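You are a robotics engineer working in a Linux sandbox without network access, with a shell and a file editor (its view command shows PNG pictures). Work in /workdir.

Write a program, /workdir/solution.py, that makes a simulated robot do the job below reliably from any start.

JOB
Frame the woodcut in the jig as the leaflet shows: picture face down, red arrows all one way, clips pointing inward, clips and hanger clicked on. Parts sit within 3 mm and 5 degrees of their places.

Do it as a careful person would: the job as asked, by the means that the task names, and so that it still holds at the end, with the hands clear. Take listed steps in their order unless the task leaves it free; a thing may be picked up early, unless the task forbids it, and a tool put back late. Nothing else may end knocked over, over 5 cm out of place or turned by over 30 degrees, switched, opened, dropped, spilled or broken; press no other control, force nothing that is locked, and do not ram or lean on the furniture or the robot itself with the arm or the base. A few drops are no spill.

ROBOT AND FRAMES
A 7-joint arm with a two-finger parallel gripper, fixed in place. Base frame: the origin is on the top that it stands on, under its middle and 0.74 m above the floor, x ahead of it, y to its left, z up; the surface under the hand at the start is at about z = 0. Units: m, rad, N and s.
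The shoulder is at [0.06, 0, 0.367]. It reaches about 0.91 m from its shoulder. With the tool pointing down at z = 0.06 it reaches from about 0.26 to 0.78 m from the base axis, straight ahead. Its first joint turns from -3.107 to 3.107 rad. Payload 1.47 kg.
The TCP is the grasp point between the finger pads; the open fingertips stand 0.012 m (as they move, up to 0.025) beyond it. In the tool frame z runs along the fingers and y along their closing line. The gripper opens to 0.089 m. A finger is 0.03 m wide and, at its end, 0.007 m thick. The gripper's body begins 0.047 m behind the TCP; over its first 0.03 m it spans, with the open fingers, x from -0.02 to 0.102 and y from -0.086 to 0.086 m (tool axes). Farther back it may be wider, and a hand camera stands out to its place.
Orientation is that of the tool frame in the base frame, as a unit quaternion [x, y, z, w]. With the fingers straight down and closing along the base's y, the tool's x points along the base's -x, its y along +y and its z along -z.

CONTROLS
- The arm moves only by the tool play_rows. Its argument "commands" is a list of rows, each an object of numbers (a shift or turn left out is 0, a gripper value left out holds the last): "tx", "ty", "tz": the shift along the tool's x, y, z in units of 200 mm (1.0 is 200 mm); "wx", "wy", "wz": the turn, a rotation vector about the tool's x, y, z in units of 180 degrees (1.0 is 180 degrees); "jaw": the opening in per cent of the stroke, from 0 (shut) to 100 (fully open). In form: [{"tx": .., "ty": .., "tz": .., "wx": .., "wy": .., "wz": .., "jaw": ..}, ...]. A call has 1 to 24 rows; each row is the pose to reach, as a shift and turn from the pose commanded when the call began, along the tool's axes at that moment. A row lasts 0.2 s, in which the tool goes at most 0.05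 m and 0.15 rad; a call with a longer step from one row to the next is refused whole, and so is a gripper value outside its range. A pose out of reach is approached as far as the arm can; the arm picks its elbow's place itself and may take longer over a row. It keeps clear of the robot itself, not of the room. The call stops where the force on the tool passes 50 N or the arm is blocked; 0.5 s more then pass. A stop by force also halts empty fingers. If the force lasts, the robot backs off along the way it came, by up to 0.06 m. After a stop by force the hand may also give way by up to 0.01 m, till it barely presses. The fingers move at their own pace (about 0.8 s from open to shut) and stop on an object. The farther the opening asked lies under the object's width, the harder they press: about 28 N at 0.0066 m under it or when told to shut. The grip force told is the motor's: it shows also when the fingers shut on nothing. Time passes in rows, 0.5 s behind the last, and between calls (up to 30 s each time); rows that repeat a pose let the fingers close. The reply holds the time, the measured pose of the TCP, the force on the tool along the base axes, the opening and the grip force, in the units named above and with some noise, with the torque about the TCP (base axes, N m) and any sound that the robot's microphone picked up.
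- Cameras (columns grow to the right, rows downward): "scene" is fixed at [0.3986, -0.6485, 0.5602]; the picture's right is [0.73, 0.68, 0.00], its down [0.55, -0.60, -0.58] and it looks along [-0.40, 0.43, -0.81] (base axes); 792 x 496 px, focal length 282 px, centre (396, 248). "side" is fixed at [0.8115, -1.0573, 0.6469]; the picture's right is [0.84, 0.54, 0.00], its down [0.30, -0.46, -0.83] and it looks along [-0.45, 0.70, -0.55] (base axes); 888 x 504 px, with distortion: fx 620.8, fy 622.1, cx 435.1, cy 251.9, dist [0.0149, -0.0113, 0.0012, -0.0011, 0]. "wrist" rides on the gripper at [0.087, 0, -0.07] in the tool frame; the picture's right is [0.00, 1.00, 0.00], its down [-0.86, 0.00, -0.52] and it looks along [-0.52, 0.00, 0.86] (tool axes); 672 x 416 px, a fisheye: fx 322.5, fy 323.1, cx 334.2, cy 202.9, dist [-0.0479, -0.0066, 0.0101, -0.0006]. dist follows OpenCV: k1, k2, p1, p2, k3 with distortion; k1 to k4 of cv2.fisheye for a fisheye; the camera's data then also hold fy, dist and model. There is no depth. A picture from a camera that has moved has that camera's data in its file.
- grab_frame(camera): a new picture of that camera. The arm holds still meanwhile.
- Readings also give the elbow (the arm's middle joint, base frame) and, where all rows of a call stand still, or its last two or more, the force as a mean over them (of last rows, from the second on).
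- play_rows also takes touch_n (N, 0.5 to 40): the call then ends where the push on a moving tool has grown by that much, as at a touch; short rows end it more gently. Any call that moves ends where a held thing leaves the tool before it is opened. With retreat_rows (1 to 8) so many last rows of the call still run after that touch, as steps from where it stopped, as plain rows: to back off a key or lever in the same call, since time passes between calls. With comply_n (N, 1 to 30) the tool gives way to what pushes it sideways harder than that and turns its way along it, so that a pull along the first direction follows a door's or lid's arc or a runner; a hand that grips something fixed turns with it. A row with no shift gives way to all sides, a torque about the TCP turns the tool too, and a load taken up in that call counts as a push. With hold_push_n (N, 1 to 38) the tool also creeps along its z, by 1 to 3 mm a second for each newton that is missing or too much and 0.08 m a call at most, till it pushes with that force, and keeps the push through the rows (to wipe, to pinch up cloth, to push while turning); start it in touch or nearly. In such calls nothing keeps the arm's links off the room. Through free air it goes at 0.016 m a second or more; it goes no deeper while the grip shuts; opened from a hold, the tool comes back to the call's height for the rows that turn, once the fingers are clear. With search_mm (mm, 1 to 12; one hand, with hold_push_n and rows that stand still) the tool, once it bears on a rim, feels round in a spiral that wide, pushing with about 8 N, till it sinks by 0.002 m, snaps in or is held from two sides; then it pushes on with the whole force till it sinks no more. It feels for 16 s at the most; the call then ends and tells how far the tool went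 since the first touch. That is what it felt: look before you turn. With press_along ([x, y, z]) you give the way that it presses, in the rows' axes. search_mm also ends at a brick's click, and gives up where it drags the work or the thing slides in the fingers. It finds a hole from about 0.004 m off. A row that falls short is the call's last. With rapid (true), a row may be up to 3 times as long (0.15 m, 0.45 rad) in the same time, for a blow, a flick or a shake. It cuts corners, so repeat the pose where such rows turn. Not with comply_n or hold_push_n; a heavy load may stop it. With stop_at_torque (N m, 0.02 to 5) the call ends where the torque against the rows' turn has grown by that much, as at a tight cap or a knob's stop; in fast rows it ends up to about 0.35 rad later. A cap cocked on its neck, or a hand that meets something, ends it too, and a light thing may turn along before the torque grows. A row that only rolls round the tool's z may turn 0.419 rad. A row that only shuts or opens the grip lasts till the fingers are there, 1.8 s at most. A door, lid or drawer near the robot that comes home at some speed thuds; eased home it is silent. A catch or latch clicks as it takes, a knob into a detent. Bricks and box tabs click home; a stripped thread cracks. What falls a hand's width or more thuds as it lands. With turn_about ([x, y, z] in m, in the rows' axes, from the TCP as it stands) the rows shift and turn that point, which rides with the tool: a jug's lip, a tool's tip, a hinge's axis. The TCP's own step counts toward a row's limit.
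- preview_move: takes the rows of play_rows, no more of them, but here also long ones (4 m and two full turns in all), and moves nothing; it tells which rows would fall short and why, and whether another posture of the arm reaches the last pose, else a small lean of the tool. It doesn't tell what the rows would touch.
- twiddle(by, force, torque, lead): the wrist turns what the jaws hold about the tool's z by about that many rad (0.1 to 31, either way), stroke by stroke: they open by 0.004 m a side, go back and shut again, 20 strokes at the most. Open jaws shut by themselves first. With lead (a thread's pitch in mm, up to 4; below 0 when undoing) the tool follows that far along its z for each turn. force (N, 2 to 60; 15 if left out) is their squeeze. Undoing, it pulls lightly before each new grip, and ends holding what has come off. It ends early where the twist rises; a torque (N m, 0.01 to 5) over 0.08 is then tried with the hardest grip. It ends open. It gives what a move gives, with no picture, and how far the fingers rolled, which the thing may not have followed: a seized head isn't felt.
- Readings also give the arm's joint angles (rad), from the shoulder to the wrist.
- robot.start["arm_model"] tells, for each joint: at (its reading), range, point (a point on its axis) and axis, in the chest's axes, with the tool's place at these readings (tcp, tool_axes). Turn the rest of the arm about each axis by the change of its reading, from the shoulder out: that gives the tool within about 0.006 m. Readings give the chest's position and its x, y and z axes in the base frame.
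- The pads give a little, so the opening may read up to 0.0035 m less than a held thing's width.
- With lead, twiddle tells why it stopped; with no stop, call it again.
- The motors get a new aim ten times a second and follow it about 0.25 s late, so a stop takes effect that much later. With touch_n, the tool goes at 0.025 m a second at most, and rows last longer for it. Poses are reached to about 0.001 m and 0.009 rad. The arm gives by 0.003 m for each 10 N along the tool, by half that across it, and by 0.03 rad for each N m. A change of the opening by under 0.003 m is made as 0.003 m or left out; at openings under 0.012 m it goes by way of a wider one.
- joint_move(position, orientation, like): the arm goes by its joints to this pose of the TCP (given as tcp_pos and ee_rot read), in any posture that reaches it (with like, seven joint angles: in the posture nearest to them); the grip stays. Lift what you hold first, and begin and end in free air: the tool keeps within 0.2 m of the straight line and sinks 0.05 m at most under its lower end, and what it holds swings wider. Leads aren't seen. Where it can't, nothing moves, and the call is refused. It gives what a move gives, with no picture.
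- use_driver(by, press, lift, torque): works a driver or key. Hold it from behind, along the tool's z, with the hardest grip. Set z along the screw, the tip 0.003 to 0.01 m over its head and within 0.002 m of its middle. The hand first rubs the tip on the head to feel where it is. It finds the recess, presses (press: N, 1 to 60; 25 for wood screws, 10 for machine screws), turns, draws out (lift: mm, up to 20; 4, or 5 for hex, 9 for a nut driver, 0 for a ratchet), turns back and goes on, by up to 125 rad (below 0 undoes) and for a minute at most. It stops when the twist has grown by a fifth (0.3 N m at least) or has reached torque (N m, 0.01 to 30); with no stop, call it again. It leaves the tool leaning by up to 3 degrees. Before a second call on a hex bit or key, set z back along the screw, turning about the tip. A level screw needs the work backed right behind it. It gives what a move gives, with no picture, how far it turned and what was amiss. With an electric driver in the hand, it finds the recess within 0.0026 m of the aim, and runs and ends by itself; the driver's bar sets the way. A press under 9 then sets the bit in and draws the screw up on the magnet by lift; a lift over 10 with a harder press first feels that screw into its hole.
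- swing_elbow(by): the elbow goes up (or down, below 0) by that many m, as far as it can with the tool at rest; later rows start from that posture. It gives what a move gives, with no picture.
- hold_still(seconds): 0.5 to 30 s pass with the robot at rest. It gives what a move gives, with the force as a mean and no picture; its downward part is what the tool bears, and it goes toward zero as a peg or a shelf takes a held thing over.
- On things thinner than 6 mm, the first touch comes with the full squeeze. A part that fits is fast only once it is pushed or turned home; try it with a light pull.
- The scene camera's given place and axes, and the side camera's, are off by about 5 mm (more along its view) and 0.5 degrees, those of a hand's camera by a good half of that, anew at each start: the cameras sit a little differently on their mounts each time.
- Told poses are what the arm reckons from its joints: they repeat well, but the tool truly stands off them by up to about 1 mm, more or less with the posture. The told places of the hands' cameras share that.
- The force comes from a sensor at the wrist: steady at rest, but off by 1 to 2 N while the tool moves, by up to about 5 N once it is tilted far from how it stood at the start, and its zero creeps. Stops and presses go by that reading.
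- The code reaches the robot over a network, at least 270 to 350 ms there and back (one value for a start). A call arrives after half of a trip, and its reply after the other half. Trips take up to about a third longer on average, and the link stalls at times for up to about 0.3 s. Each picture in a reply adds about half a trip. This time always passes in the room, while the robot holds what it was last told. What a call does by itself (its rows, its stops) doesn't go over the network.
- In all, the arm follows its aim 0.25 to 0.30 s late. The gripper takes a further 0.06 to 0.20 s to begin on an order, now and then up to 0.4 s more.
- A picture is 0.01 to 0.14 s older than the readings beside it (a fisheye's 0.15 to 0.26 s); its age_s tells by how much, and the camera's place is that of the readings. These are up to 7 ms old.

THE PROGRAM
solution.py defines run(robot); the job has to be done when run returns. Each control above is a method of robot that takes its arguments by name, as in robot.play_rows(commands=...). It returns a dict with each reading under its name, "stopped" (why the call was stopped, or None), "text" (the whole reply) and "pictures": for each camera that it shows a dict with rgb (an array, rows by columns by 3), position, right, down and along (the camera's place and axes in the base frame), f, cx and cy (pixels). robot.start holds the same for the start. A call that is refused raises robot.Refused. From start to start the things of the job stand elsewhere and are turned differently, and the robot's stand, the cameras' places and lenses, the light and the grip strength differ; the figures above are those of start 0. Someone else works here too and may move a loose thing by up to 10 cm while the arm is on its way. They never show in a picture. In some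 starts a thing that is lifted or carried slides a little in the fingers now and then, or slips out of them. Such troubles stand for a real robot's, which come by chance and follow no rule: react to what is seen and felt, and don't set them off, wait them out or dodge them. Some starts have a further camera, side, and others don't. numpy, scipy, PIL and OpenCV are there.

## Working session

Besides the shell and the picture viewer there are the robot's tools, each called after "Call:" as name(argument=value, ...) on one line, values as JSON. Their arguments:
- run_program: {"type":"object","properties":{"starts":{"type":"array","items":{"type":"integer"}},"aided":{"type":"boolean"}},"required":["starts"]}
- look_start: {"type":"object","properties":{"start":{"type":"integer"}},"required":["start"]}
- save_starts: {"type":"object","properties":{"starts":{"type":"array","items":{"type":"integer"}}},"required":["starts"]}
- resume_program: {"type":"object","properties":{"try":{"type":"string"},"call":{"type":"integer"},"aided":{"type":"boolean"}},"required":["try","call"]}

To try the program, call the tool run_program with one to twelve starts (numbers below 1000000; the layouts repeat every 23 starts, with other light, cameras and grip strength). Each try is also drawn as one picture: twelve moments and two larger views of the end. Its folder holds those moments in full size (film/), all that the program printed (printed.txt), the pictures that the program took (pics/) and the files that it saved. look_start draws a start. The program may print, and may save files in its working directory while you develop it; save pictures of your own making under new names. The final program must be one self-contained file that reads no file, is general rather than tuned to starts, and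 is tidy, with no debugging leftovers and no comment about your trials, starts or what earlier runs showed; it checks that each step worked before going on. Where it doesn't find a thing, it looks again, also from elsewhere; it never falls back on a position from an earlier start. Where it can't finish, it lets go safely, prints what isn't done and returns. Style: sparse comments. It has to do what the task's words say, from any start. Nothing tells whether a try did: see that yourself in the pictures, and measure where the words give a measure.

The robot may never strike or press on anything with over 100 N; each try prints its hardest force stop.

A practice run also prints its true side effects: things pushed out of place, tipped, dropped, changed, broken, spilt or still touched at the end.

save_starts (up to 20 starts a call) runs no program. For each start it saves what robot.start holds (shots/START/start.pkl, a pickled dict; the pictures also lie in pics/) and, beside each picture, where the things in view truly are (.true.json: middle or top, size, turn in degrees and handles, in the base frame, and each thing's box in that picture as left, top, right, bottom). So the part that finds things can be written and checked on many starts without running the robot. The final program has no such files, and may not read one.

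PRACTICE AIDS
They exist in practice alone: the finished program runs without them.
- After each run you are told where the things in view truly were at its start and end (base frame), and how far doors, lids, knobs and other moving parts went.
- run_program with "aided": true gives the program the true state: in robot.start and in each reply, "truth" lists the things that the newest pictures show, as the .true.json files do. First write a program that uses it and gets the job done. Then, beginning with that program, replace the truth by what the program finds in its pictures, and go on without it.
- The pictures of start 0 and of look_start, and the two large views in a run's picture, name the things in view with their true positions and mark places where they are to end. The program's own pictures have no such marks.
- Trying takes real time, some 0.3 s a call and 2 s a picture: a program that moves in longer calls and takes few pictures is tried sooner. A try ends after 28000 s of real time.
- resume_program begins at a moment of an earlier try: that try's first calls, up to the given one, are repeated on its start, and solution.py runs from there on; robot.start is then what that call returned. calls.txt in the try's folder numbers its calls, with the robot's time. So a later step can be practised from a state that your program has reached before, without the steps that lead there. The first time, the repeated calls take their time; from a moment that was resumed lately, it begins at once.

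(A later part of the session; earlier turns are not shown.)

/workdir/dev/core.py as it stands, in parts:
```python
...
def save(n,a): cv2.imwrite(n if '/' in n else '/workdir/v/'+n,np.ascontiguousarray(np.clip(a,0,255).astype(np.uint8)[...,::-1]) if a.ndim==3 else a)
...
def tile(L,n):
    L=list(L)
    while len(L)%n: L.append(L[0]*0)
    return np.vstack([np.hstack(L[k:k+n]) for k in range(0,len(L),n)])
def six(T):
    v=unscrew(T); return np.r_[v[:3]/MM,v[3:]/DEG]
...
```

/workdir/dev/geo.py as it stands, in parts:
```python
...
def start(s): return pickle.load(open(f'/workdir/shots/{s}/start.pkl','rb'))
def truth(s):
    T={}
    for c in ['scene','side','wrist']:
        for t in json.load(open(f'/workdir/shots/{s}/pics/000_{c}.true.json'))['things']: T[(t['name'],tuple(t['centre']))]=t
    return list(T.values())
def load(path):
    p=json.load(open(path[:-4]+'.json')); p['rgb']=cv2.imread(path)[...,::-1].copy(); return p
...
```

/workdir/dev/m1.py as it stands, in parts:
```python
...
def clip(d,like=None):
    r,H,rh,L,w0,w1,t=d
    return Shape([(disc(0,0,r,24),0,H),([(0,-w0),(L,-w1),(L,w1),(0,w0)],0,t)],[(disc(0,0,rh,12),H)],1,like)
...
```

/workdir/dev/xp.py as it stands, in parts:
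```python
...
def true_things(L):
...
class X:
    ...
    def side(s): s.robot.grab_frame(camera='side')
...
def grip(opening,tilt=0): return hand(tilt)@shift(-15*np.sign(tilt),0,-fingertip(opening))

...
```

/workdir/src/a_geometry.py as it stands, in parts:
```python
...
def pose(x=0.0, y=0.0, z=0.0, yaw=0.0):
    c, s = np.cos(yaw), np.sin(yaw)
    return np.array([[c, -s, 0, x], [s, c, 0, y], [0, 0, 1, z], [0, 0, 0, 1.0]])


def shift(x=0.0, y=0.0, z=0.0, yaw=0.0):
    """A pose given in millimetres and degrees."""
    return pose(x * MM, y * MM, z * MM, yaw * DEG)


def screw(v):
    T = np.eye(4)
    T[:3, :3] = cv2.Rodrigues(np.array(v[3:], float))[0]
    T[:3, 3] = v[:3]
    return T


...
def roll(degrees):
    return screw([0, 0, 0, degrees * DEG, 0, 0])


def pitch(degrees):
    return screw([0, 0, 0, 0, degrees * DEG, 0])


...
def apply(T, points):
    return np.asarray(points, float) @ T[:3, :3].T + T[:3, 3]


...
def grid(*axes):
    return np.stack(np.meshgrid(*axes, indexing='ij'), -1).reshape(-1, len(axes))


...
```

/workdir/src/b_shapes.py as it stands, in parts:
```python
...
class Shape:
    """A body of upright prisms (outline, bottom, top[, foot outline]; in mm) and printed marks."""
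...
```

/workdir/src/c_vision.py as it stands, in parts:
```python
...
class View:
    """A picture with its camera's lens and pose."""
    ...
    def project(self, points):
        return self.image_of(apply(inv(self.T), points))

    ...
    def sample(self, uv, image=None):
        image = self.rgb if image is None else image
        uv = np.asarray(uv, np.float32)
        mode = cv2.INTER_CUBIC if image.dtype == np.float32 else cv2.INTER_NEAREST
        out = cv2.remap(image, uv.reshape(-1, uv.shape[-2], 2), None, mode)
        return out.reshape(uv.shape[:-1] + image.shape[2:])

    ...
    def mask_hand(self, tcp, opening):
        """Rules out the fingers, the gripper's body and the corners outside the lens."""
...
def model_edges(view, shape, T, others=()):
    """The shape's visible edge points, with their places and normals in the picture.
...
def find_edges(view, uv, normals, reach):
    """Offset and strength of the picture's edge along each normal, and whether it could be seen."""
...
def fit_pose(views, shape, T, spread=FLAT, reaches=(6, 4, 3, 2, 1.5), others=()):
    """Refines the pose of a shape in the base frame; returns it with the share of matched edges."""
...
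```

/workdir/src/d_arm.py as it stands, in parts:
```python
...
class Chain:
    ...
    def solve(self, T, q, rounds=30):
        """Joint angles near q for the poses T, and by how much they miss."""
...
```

Call:
resume_program(try="008_start0", call=268, aided=true)

```text
start 0: the program crashed; ended at 486 s after 20 calls; force stops 0; side effects: fr print is still touched; picture: runs/009_start0/film.png
truly, at the start (base frame, m): long frame rail middle [0.459, -0.29, 0.015], turned 107.0 degrees; long frame rail middle [0.468, -0.629, 0.015], turned -115.0 degrees; short frame rail middle [0.561, -0.071, 0.015], turned -64.0 degrees; short frame rail middle [0.395, 0.033, 0.015], turned 93.0 degrees; dovetail key middle [0.297, -0.044, 0.009], turned -119.0 degrees; dovetail key middle [0.179, -0.282, 0.009], turned 110.0 degrees; dovetail key middle [0.61, -0.269, 0.009], turned 162.0 degrees; dovetail key middle [0.369, -0.121, 0.009], turned 93.0 degrees; acrylic pane middle [0.345, -0.649, 0.014], turned 87.0 degrees; window mount middle [0.255, -0.645, 0.013], turned 87.0 degrees; woodcut card middle [0.165, -0.641, 0.013], turned 87.0 degrees; backing board middle [0.231, -0.147, 0.017], turned 98.0 degrees; frame clip middle [0.392, -0.057, 0.006], turned -169.0 degrees; frame clip middle [0.565, -0.196, 0.006], turned -88.0 degrees; frame clip middle [0.201, -0.456, 0.006], turned -141.0 degrees; frame clip middle [0.367, -0.202, 0.006], turned 107.0 degrees
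truly, at the end (base frame, m): long frame rail middle [0.338, -0.379, 0.024], turned 90.0 degrees; long frame rail middle [0.262, -0.379, 0.024], turned -90.0 degrees; short frame rail middle [0.3, -0.297, 0.024], turned 180.0 degrees; short frame rail middle [0.3, -0.462, 0.024], turned 0.0 degrees; dovetail key middle [0.338, -0.296, 0.028], turned -42.0 degrees; dovetail key middle [0.338, -0.463, 0.028], turned -136.0 degrees; dovetail key middle [0.261, -0.296, 0.028], turned -135.0 degrees; dovetail key middle [0.261, -0.463, 0.028], turned -44.0 degrees; acrylic pane middle [0.3, -0.379, 0.02], turned 90.0 degrees; window mount middle [0.3, -0.379, 0.023], turned 90.0 degrees; woodcut card middle [0.46, -0.343, 0.073], turned 57.0 degrees; backing board middle [0.231, -0.147, 0.017], turned 98.0 degrees; frame clip middle [0.392, -0.057, 0.006], turned -169.0 degrees; frame clip middle [0.565, -0.196, 0.006], turned -88.0 degrees; frame clip middle [0.201, -0.456, 0.006], turned -141.0 degrees; frame clip middle [0.367, -0.202, 0.006], turned 107.0 degrees
 loc card [-0.17 -0.32 -0.24  0.    0.    0.43] 0.95
[array([-1.1 ,  1.14, -0.13,  2.09,  0.37, -1.04,  0.17]), array([-1.41,  0.8 ,  0.09,  2.08, -2.76,  0.78,  2.95]), array([ 0.1 ,  1.93, -1.11,  1.99,  2.91,  0.51, -0.98])]
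down t 467.4 inJ [-188.51  131.25   21.62] err [ 0.57 -0.25 -0.01  0.13  0.24  0.01] F [-0.6, -0.5, -0.3] o 72.4 0.1  
shut t 469.4 inJ [-188.31  131.35   21.62] err [ 0.47 -0.14 -0.17  0.16  0.06 -0.07] F [-0.6, -0.8, -0.1] o 58.0 28.0  
pivot [-9.06  0.   18.24]
up t 473.1 inJ [-188.11  131.35  170.72] err [-0.4  -0.14  0.13  0.09  0.13 -0.1 ] F [-0.5, -0.6, -0.5] o 58.0 27.9  
[array([-0.93,  0.58,  0.  ,  1.76,  0.74,  1.28,  0.76]), array([-0.95,  0.58,  0.03,  1.76,  0.73,  1.27,  0.77]), array([-0.91,  0.58, -0.02,  1.76,  0.75,  1.28,  0.76])] [array([-0.9 ,  0.8 ,  0.01,  1.85, -0.02,  0.49,  1.21]), array([-0.87,  0.8 , -0.02,  1.85,  0.03,  0.5 ,  1.19]), array([-0.66,  1.4 , -0.69,  0.85, -2.36, -1.1 , -2.28])]
swung t 477.3 inJ [  67.86 -175.11  190.32] err [-0.61  0.04  0.2   0.15  0.01 -0.07] F [-0.1, 0.0, -0.2] o 58.0 27.8  
pivot0 t 482.7 inJ [  40.15 -161.62  131.42] err [-1.92 -2.12 -4.77 -0.34  0.72 -0.2 ] F [-0.9, -0.2, 1.4] o 58.0 27.6 row 7: TOUCH 
pivot1 t 485.1 inJ [  32.35 -158.23  133.82] err [-3.65 -3.07 -9.57 -0.63  0.54 -0.34] F [-0.7, -0.1, 2.3] o 58.0 28.1 row 1: TOUCH 
Traceback (most recent call last):
  File "solution.py", line 21, in run
    a.follow(path[10*k:10*k+10],touch_n=15); s.say(f'pivot{k}'); s.side()
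    ~~~~~~~~^^^^^^^^^^^^^^^^^^^^^^^^^^^^^^^
  File "/workdir/src/d_arm.py", line 87, in follow
    self.state = self.robot.play_rows(commands=rows, **options)
                 ~~~~~~~~~~~~~~~~~~~~^^^^^^^^^^^^^^^^^^^^^^^^^^
  File "/workdir/dev/xp.py", line 18, in f
    s.n+=1; return getattr(s.r,name)(**k)
                   ~~~~~~~~~~~~~~~~~^^^^^
Refused: row 1 steps farther than a row can; nothing moved
```

```bash
cd /workdir/dev; cat > t1.py <<'E'
from core import *
import glob,sys
G=sorted(glob.glob(f'../runs/{sys.argv[1]}/pics/*side.png')); print(len(G))
H=[cv2.resize(cv2.imread(g)[60:460,230:680,::-1],None,fx=1,fy=1) for g in G[-8:]]
save('a.png',tile(H,4)*1.3)
E
cp t1.py sides.py; python3 sides.py 009_start0
```

```text
4
```

View /workdir/v/a.png

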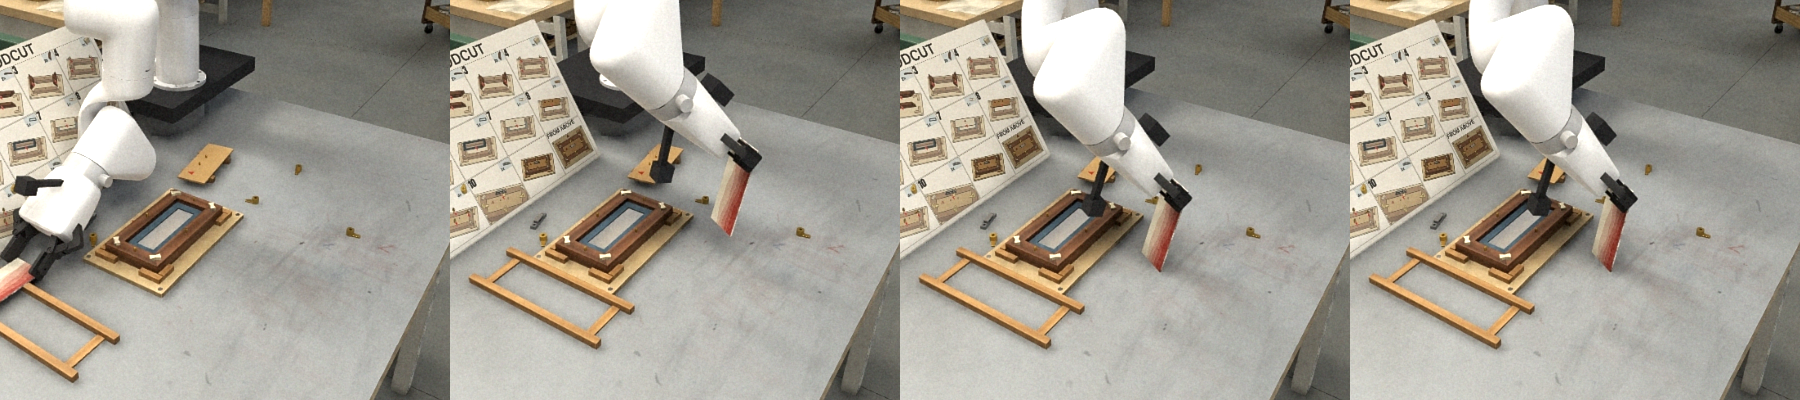

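```bash
cd /workdir/dev; cat > t1.py <<'E'
from xp import *
import glob,geo
G=sorted(glob.glob('../runs/009_start0/pics/*wrist.png')); print(G)
ck=pickle.load(open('ck_mount.pkl','rb')); M=ck['M']
Gr=shift(62,0,-6)@grip(58,-58)
o=[]
for f in G[-2:]:
    v=View(geo.load(f),M); v.mask_hand(np.eye(4),58); a=v.rgb.copy()
    for ang,col in ((0,(0,255,0)),(-20,(255,0,0)),(20,(0,0,255))):
        T=inv(Gr)@shift(62)@pitch(ang)@shift(-62)
        for p in v.project(apply(T,SHAPES['card'].points)): cv2.circle(a,tuple(p.astype(int).tolist()),1,col,-1)
    o.append(a)
save('a.png',tile(o,2)*1.2)
E
python3 t1.py
```

```text
['../runs/009_start0/pics/316_wrist.png', '../runs/009_start0/pics/321_wrist.png', '../runs/009_start0/pics/326_wrist.png']
```

View /workdir/v/a.png

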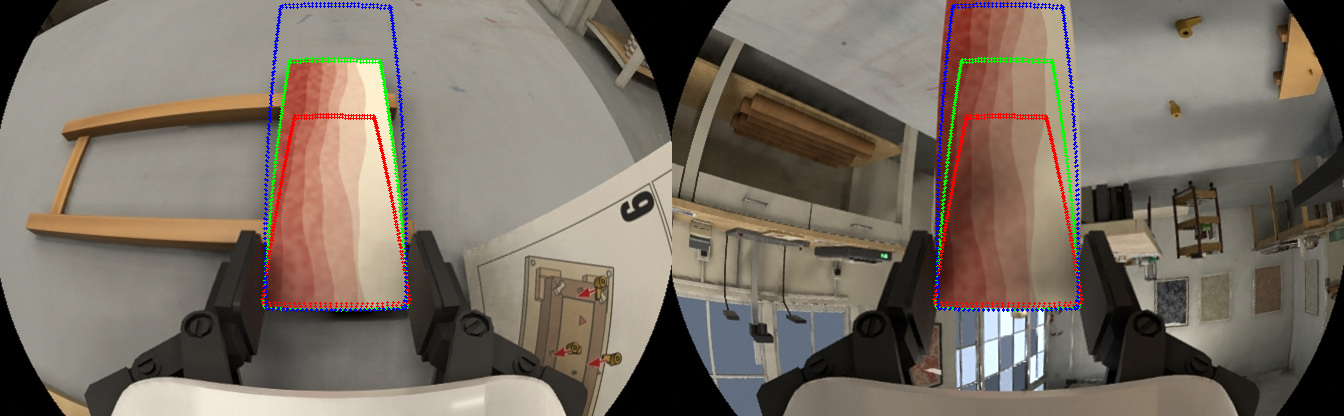

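```bash
cd /workdir/dev; cat > t1.py <<'E'
from xp import *
import geo
o=[]
for k in (1,3,5,9,12,16,20,22):
    s=geo.start(k); v=View(s['pictures']['scene'])
    g=grid(np.arange(.9,-.4,-.003),np.arange(.35,-.95,-.003),[.009]).reshape(434,434,3)
    a=v.sample(v.project(g)); cv2.putText(a,str(k),(2,14),0,.5,(255,255,0)); cv2.circle(a,(117,280),3,(0,255,0),-1); cv2.circle(a,(117,280),239,(0,255,0),1); o.append(a[:420,:420])
save('a.png',tile(o,4))
E
python3 t1.py
```

```text
(no output)
```

View /workdir/v/a.png

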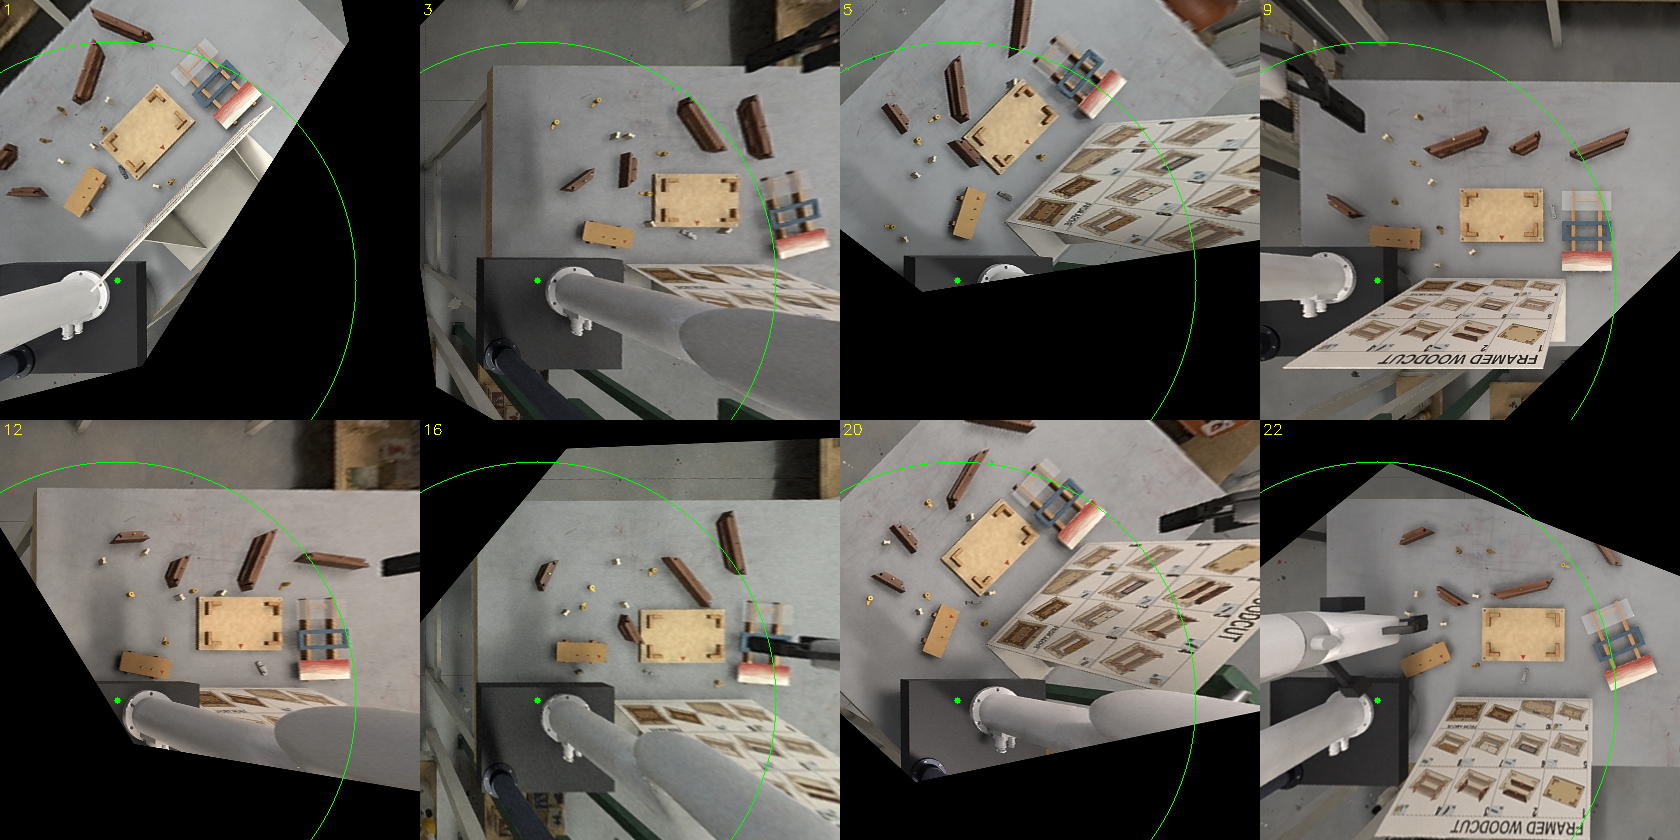

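```bash
cd /workdir; cat > src/e_finding.py <<'E'


# Finding things

def tones(rgb):
    """Lightness, redness (red over green) and yellowness (green over blue), as logarithms."""
    r, g, b = np.moveaxis(np.log(np.maximum(rgb, 0) + 8), -1, 0)
    return np.stack([(r + g + b) / 3, r - g, g - b], -1)


def find_jig(view):
    """The pose of the largest pale wooden board in a picture, and how sure that is."""
    cell = 4 * MM
    steps = np.arange(-0.85, 0.85, cell)
    uv = view.project(grid(steps, steps, [9 * MM])).reshape(len(steps), -1, 2)
    seen, tone = view.sample(uv, view.valid) > 0, tones(view.sample(uv))
    if seen.sum() < 3000:
        return None, 0.0
    tone -= np.median(tone[seen], 0)
    wood = seen & (tone[..., 2] > 0.2) & (tone[..., 2] > 1.2 * tone[..., 1]) & (tone[..., 1] > 0) & (tone[..., 0] > -0.2)
    evidence = (wood - 0.5 * seen).astype(np.float32)
    offsets = grid(np.arange(-42, 43), np.arange(-42, 43), [0]) * cell
    best, T = 0.0, None
    for yaw in np.arange(0, 180, 4) * DEG:
        beyond = (np.abs(apply(pose(yaw=-yaw), offsets)[:, :2]) / MM - [124, 79]).max(1).reshape(85, 85)
        inside, rim = beyond < 0, (beyond > 4) & (beyond < 20)
        score = cv2.filter2D(evidence, -1, (inside / inside.sum() - rim / rim.sum()).astype(np.float32))
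        i, j = np.unravel_index(score.argmax(), score.shape)
        if score[i, j] > best:
            best, T = score[i, j], pose(steps[i], steps[j], 9 * MM, yaw)
    if T is None:
        return None, 0.0
    spots = grid(np.arange(-12, 13, 2), np.arange(56, 78, 2), [0]) * MM
    redness = [np.percentile(tones(view.sample(view.project(apply(T @ shift(yaw=a), spots))))[:, 1], 93) for a in (0, 180)]
    return T @ shift(yaw=180 * np.argmax(redness)), best
E
cd dev; cat > t1.py <<'E'
from xp import *
import geo,time
JJ={}; allp=[]
for k in range(26):
    s=geo.start(k); v=View(s['pictures']['scene']); t=time.time(); J,b=find_jig(v)
    J2,m=fit_pose([v],JIG,J,(.004,.004,0,0,0,.04),(4,3,2,1.5)); JJ[k]=J2
    print(k,six(J2)[[0,1,5]].round(0),round(b,2),round(m,2),end=' | ' if k%2==0 else '\n')
    for kind,T in true_things(geo.truth(k)): allp.append((kind,*six(inv(J2)@T)[[0,1]]))
pickle.dump(JJ,open('jigs.pkl','wb'))
for kind in SHAPES:
    P=np.array([p[1:] for p in allp if p[0]==kind])
    if len(P): print(kind,len(P),P.min(0),P.max(0))
print(time.time()-t)
E
python3 t1.py
```

```text
0 [ 297. -377.   90.] 0.91 0.74 | 1 [506. -89. 136.] 0.86 0.96
2 [ 241. -484.   89.] 0.89 0.71 | 3 [ 300. -481.   90.] 0.77 0.93
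4 [ 199. -477.   90.] 0.82 0.77 | 5 [ 522. -164.  135.] 0.74 0.93
6 [-841. -847.  -94.] 0.65 0.53 | 7 [ 203. -469.   90.] 0.63 0.97
8 [517. -90. 135.] 0.88 0.95 | 9 [ 256. -374.   90.] 0.9 0.93
10 [ 515. -164.  135.] 0.85 0.95 | 11 [ 254. -425.   90.] 0.8 0.95
12 [ 291. -370.   90.] 0.86 0.87 | 13 [ 515. -166.  135.] 0.82 0.97
14 [ 518. -159.  135.] 0.83 0.92 | 15 [524. -99. 136.] 0.84 0.84
16 [ 253. -438.   90.] 0.75 0.93 | 17 [479. 241. 180.] 0.9 0.91
18 [ 185. -421.   90.] 0.78 0.92 | 19 [514. -92. 136.] 0.89 0.97
20 [ 522. -105.  135.] 0.86 0.78 | 21 [ 248. -489.   90.] 0.86 0.84
22 [ 258. -439.   90.] 0.91 0.91 | 23 [ 305. -393.   90.] 0.81 0.78
24 [ 523. -116.  135.] 0.81 0.77 | 25 [ 252. -490.   89.] 0.73 0.67
long rail 52 [-825.33 -287.79] [ 208.99 1377.25]
short rail 52 [-739.87 -310.99] [ 456.87 1245.53]
key 104 [-884.53 -337.8 ] [ 473.6  1253.02]
pane 26 [-309.25 -149.73] [-211.64 1179.48]
mount 26 [-299.97  -59.23] [-213.22 1090.93]
card 26 [-323.22   30.57] [-213.39 1003.37]
backing 26 [-790.59  -12.75] [ 316.41 1059.95]
clip 104 [-946.18 -337.45] [ 471.49 1195.59]
0.6931684017181396
```

```bash
cd /workdir/dev; cat > t2.py <<'E'
from xp import *
import geo
o=[]
for k in (6,7):
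    s=geo.start(k); view=View(s['pictures']['scene']); o.append(view.rgb)
    steps = np.arange(-0.85, 0.85, .004)
    uv = view.project(grid(steps, steps, [9 * MM])).reshape(len(steps), -1, 2)
    seen, tone = view.sample(uv, view.valid) > 0, tones(view.sample(uv)); print(np.median(tone[seen], 0))
    tone -= np.median(tone[seen], 0)
    wood = seen & (tone[..., 2] > 0.2) & (tone[..., 2] > 1.2 * tone[..., 1]) & (tone[..., 1] > 0) & (tone[..., 0] > -0.2)
    b=np.zeros_like(view.rgb); b[:425,:425]=view.sample(uv)*(0.4+wood[...,None]*.6); o.append(b)
save('a.png',tile(o,2))
E
python3 t2.py
```

```text
[4.65 0.   0.03]
[4.91 0.03 0.05]
```

View /workdir/v/a.png

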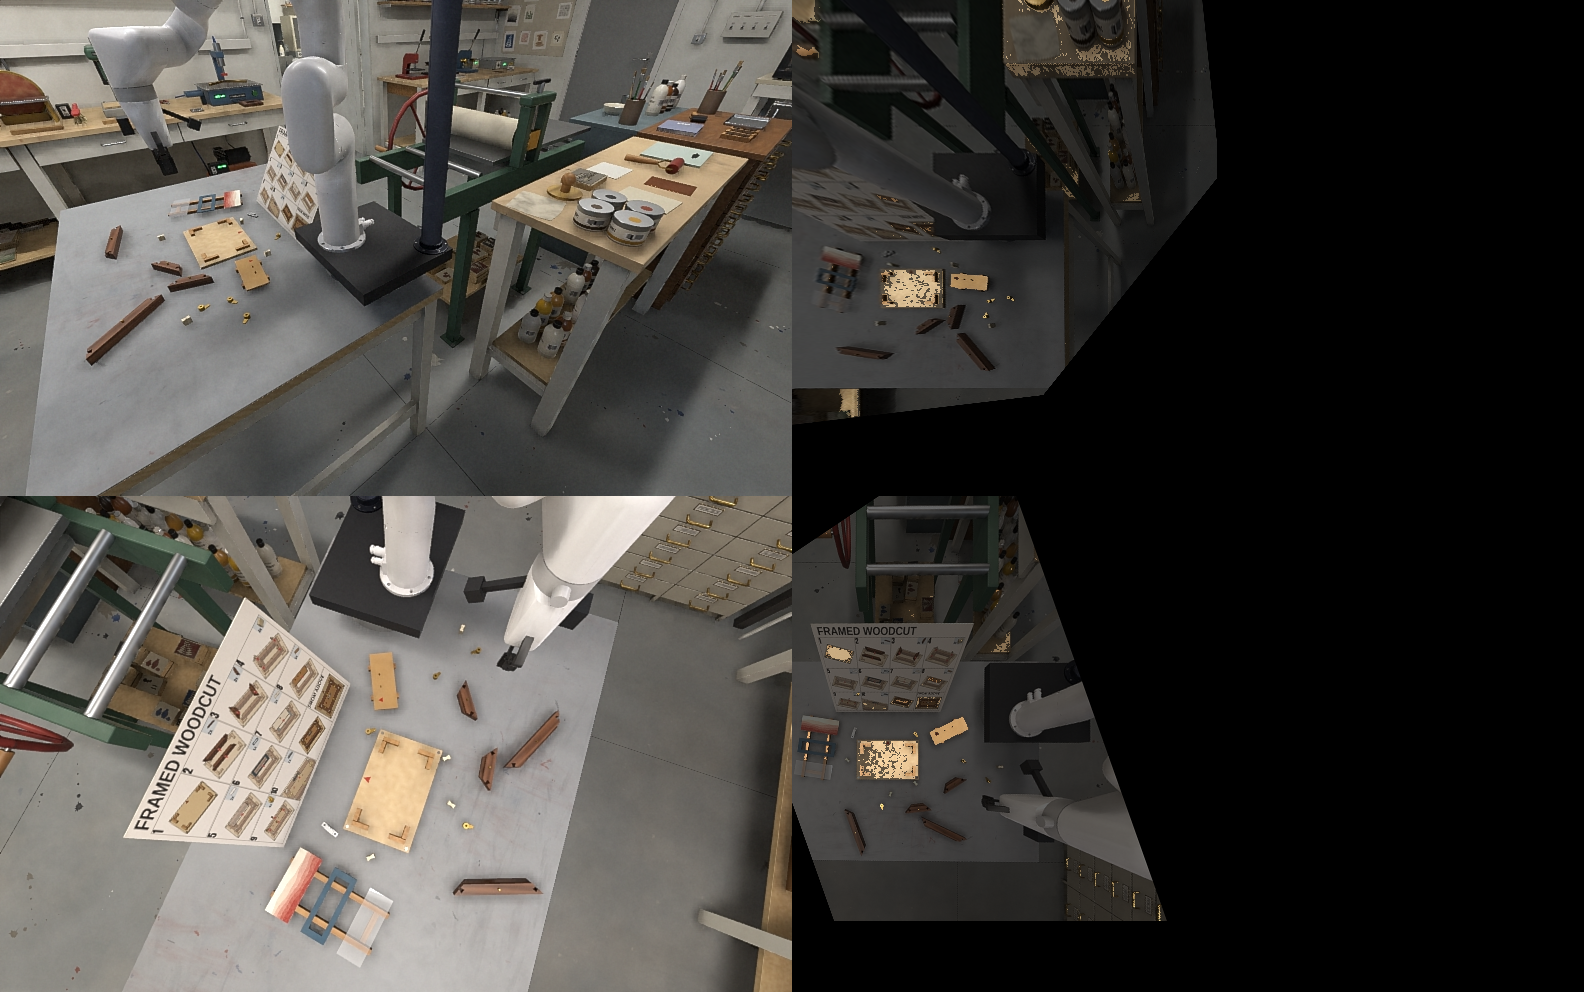

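```bash
cd /workdir; python3 - <<'E'
p='/workdir/src/e_finding.py'; s=open(p).read()
s=s.replace("""    uv = view.project(grid(steps, steps, [9 * MM])).reshape(len(steps), -1, 2)
    seen, tone = view.sample(uv, view.valid) > 0, tones(view.sample(uv))
""","""    points = grid(steps, steps, [9 * MM]).reshape(len(steps), -1, 3)
    uv = view.project(points)
    seen, tone = (view.sample(uv, view.valid) > 0) & (norm(points, axis=2) < 0.83), tones(view.sample(uv))
""").replace("""    wood = seen & (tone[..., 2] > 0.2) & (tone[..., 2] > 1.2 * tone[..., 1]) & (tone[..., 1] > 0) & (tone[..., 0] > -0.2)
    evidence = (wood - 0.5 * seen).astype(np.float32)
""","""    light, red, yellow = np.moveaxis(tone, -1, 0)
    wood = np.clip((yellow - 0.07) / 0.1, 0, 1) * (yellow > red) * (light > -0.3)
    evidence = ((wood - 0.5) * seen).astype(np.float32)
""")
open(p,'w').write(s)
E
cd dev; python3 t1.py | tr -s ' ' | tail -22; cat > t2.py <<'E'
from xp import *
import geo
JJ=pickle.load(open('jigs.pkl','rb'))
o=[]
def leaf(x): return shift(0,193,-9)@pose(x[0],x[1],0,x[2])@roll(55)@screw([0,0,0,x[3],0,0])
LEAF=Shape([(box(-205,205,0,305),-1,0)],step=4)
PL=Shape([(box(-135,135,-140,210),70,100)],step=4)
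for k in (0,1,2,3,5,9,12,16,17,18,20,22):
    s=geo.start(k); V=[View(s['pictures']['scene'])]; J=JJ[k]
    v=V[0]; a=v.rgb.copy()
    for S,T in ((LEAF,J@leaf(np.zeros(4))),(PL,np.eye(4))):
        _,uv,_=model_edges(v,S,inv(v.T)@T)
        for p in uv: cv2.circle(a,tuple(p.round().astype(int).tolist()),1,(0,255,0),-1)
    cv2.putText(a,str(k),(2,24),0,.9,(255,255,0),2); o.append(cv2.resize(a,None,fx=.7,fy=.7,interpolation=cv2.INTER_AREA))
save('a.png',tile(o,3))
E
python3 t2.py
```

```text
0 [ 297. -377. 90.] 0.92 0.74 | 1 [506. -89. 136.] 0.94 0.96
2 [ 241. -484. 89.] 0.92 0.71 | 3 [ 300. -481. 90.] 0.9 0.93
4 [ 199. -477. 90.] 0.93 0.77 | 5 [ 522. -164. 135.] 0.9 0.94
6 [ 301. -374. 90.] 0.91 0.92 | 7 [ 203. -469. 90.] 0.96 0.97
8 [517. -90. 135.] 0.94 0.95 | 9 [ 256. -374. 90.] 0.96 0.93
10 [ 515. -164. 135.] 0.93 0.95 | 11 [ 254. -425. 90.] 0.96 0.95
12 [ 291. -370. 90.] 0.91 0.87 | 13 [ 515. -166. 135.] 0.89 0.97
14 [ 518. -159. 135.] 0.94 0.92 | 15 [524. -99. 136.] 0.9 0.84
16 [ 253. -438. 90.] 0.93 0.93 | 17 [479. 241. 180.] 0.95 0.91
18 [ 185. -421. 90.] 0.9 0.92 | 19 [514. -92. 136.] 0.94 0.97
20 [ 522. -105. 135.] 0.9 0.78 | 21 [ 248. -489. 90.] 0.96 0.84
22 [ 258. -439. 90.] 0.96 0.91 | 23 [ 305. -393. 90.] 0.87 0.78
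24 [ 523. -116. 135.] 0.87 0.77 | 25 [ 252. -490. 90.] 0.81 0.63
long rail 52 [-305.35 -287.79] [248.52 -93.95]
short rail 52 [ -84.02 -310.99] [456.87 -13.7 ]
key 104 [-171.42 -337.8 ] [473.63 156.77]
pane 26 [-321.86 -149.72] [-211.64 -36.17]
mount 26 [-299.97 -59.22] [-213.22 53.83]
card 26 [-323.22 30.57] [-213.39 143.83]
backing 26 [209.62 -12.75] [316.41 119.77]
clip 104 [-151.79 -337.45] [471.52 160.26]
0.6405284404754639
```

View /workdir/v/a.png

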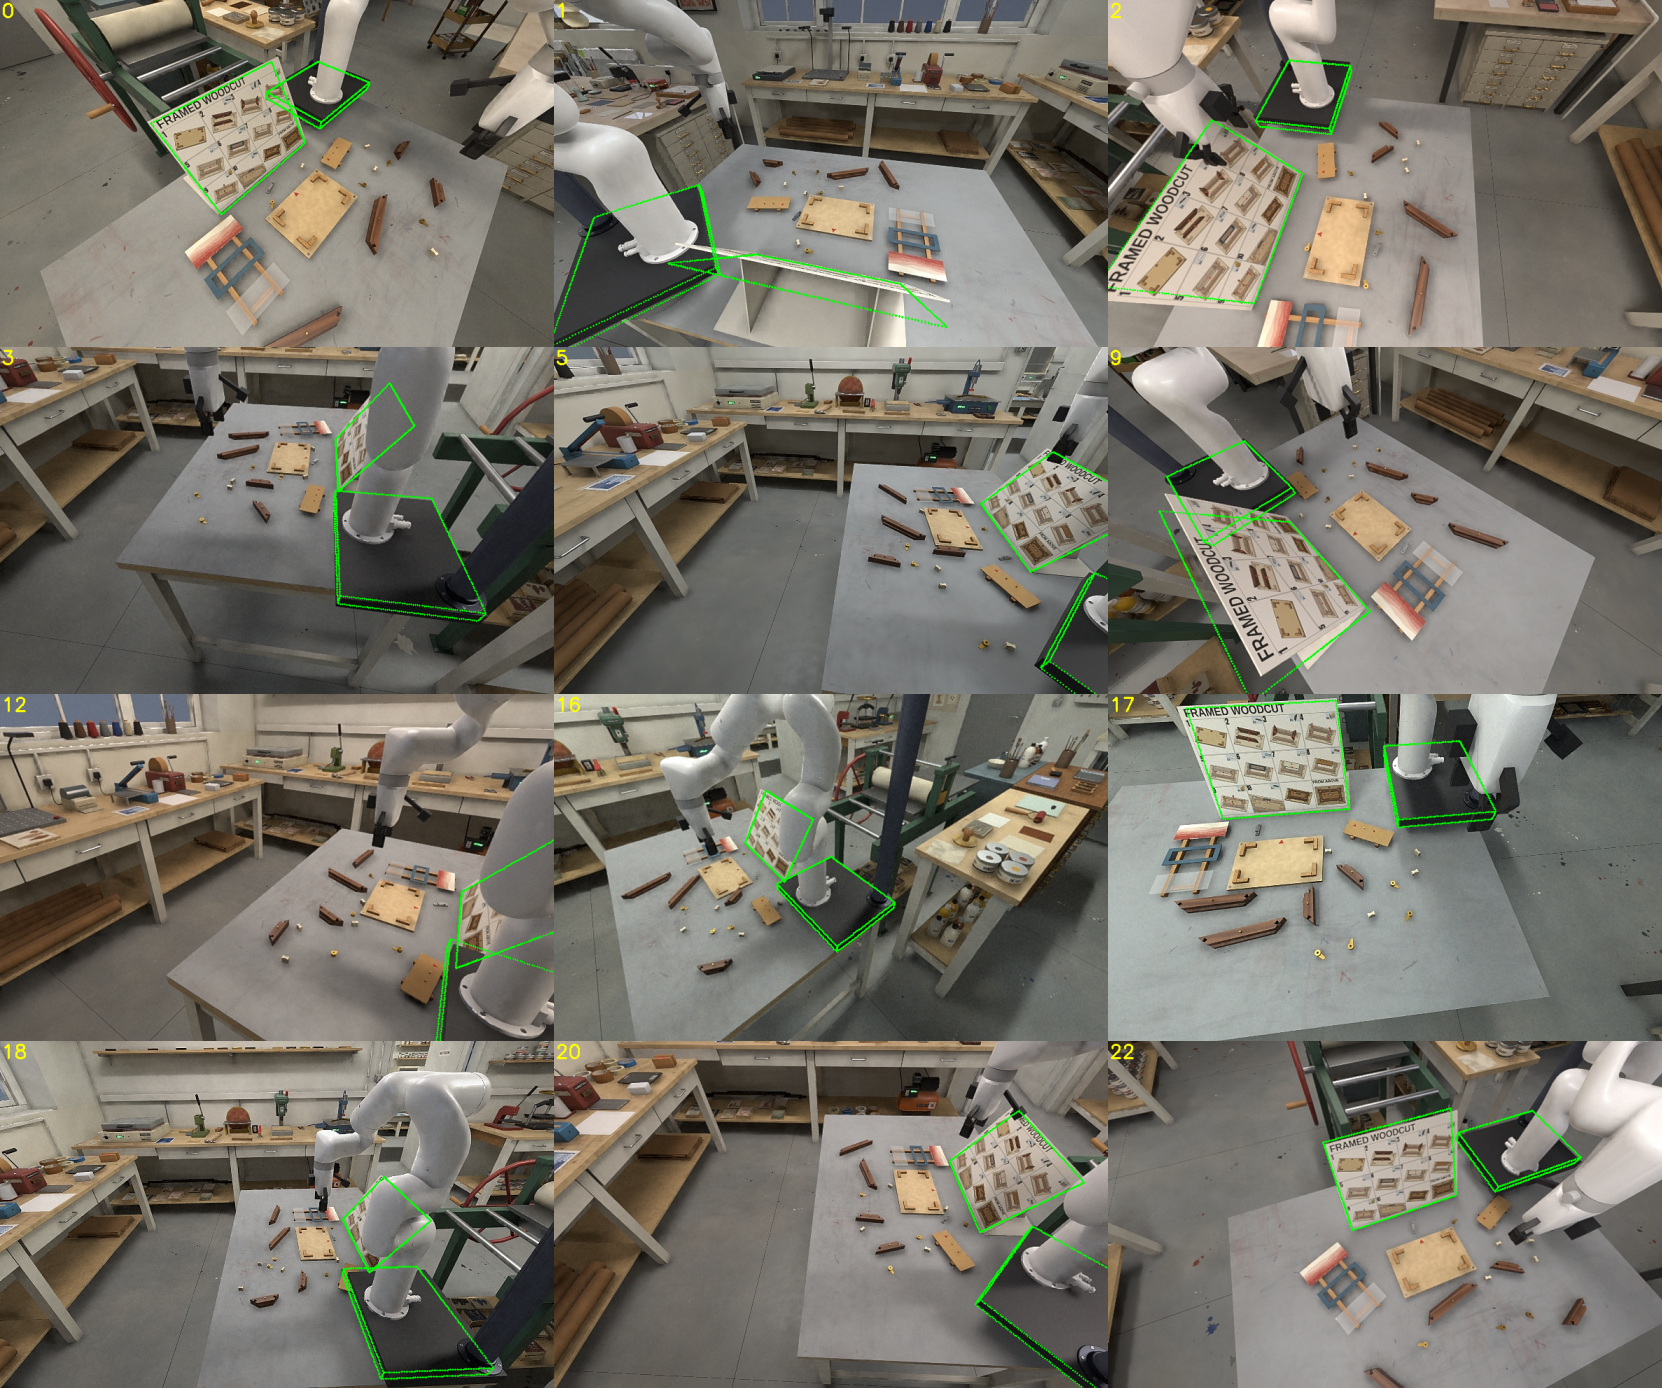

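```bash
cd /workdir/dev; cat > t2.py <<'E'
from xp import *
import geo
JJ=pickle.load(open('jigs.pkl','rb'))
V={k:View(geo.start(k)['pictures']['scene']) for k in range(23)}
t=np.linspace(.05,.95,30)[:,None]
def segs(C,pairs): return np.vstack([C[a]+(C[b]-C[a])*t for a,b in pairs])*MM, np.vstack([np.tile((C[b]-C[a])/norm(C[b]-C[a]),(30,1)) for a,b in pairs])
def leaf(x): return segs(np.array([(x[0],x[2],x[3]),(x[1],x[2],x[3]),(x[1],x[4],x[5]),(x[0],x[4],x[5])]),[(0,1),(1,2),(2,3),(3,0)])
def plate(x):
    C=np.r_[np.c_[box(*x[:4]),np.full(4,x[4])],np.c_[box(*x[:4]),np.full(4,x[5])]]
    return segs(C,[(0,1),(1,2),(2,3),(3,0),(4,5),(5,6),(6,7),(7,4),(0,4),(1,5),(2,6),(3,7)])
def table(x): return segs(np.c_[box(*x[:4]),np.full(4,-9)],[(0,1),(1,2),(2,3),(3,0)])
def fit(fn,x,frame,reaches=(12,10,8,6,5,4,3,3,3),K=V):
    x=np.array(x,float)
    for reach in reaches:
        A=[];b=[];W=[]
        for k in K:
            v=V[k]; T=frame(k); P,D=fn(x); uv=v.project(apply(T,P)); d=v.project(apply(T,P+D*1e-3))-uv; n=d[:,::-1]*[1,-1]/norm(d,axis=1,keepdims=True)
            off,st,cl=find_edges(v,uv,n,reach)
            A.append(np.array([((v.project(apply(T,fn(x+e)[0]))-uv)*n).sum(1) for e in np.eye(len(x))]).T); b.append(off); W.append(np.clip((st-5)/20,0,1))
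        A=np.vstack(A);b=np.concatenate(b);W=np.concatenate(W); s=np.zeros(len(x))
        for i in range(6):
            w=W/(1+((b-A@s)/(reach*.4))**2); s=np.linalg.solve(A.T@(A*w[:,None])+1e-3*np.eye(len(x)),A.T@(w*b))
        x+=s
    return x
print('leaf',fit(leaf,[-205,205,193,-9,350,255],lambda k:JJ[k]))
print('plate',fit(plate,[-135,135,-140,210,70,100],lambda k:np.eye(4)))
for k in (0,1,4,9,17,22): print(k,fit(leaf,[-205,205,193,-9,350,255],lambda k:JJ[k],K=[k]),six(inv(JJ[k]))[:2])
o=[]
for k in (0,1,3,9,12,17,20,22):
    v=V[k]; g=grid(np.arange(.6,-.66,-.003),np.arange(-.8,.8,.003),[-.009])[:,[1,0,2]].reshape(420,-1,3)
    a=v.sample(v.project(apply(JJ[k],g)))[:,:534].copy()
    for x in range(-7,8): cv2.line(a,(int((x*.1+.8)/.003),0),(int((x*.1+.8)/.003),420),(0,120,0))
    for y in range(-6,6): cv2.line(a,(0,int((.6-y*.1)/.003)),(534,int((.6-y*.1)/.003)),(0,120,0))
    o.append(a)
save('a.png',tile(o[:6],3))
E
python3 t2.py
```

```text
leaf [-202.27  210.5   192.17   -3.47  342.98  254.79]
plate [-140.95  140.51 -130.23  218.82   83.05  102.84]
0 [-202.42  207.57  202.96  -15.3   337.99  267.86] [377.76 295.79]
1 [-183.77  181.17  180.79  -26.17  351.32  268.84] [423.54 290.03]
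4 [-198.67  197.39  186.54    8.4   353.33  221.71] [475.5  201.57]
9 [-206.39  207.14  189.4    -2.08  344.16  250.63] [373.58 255.75]
17 [-203.87  209.45  194.53   -5.65  351.56  253.5 ] [478.66 240.92]
22 [-208.62  210.64  193.64   -9.2   342.47  255.06] [436.48 261.41]
```

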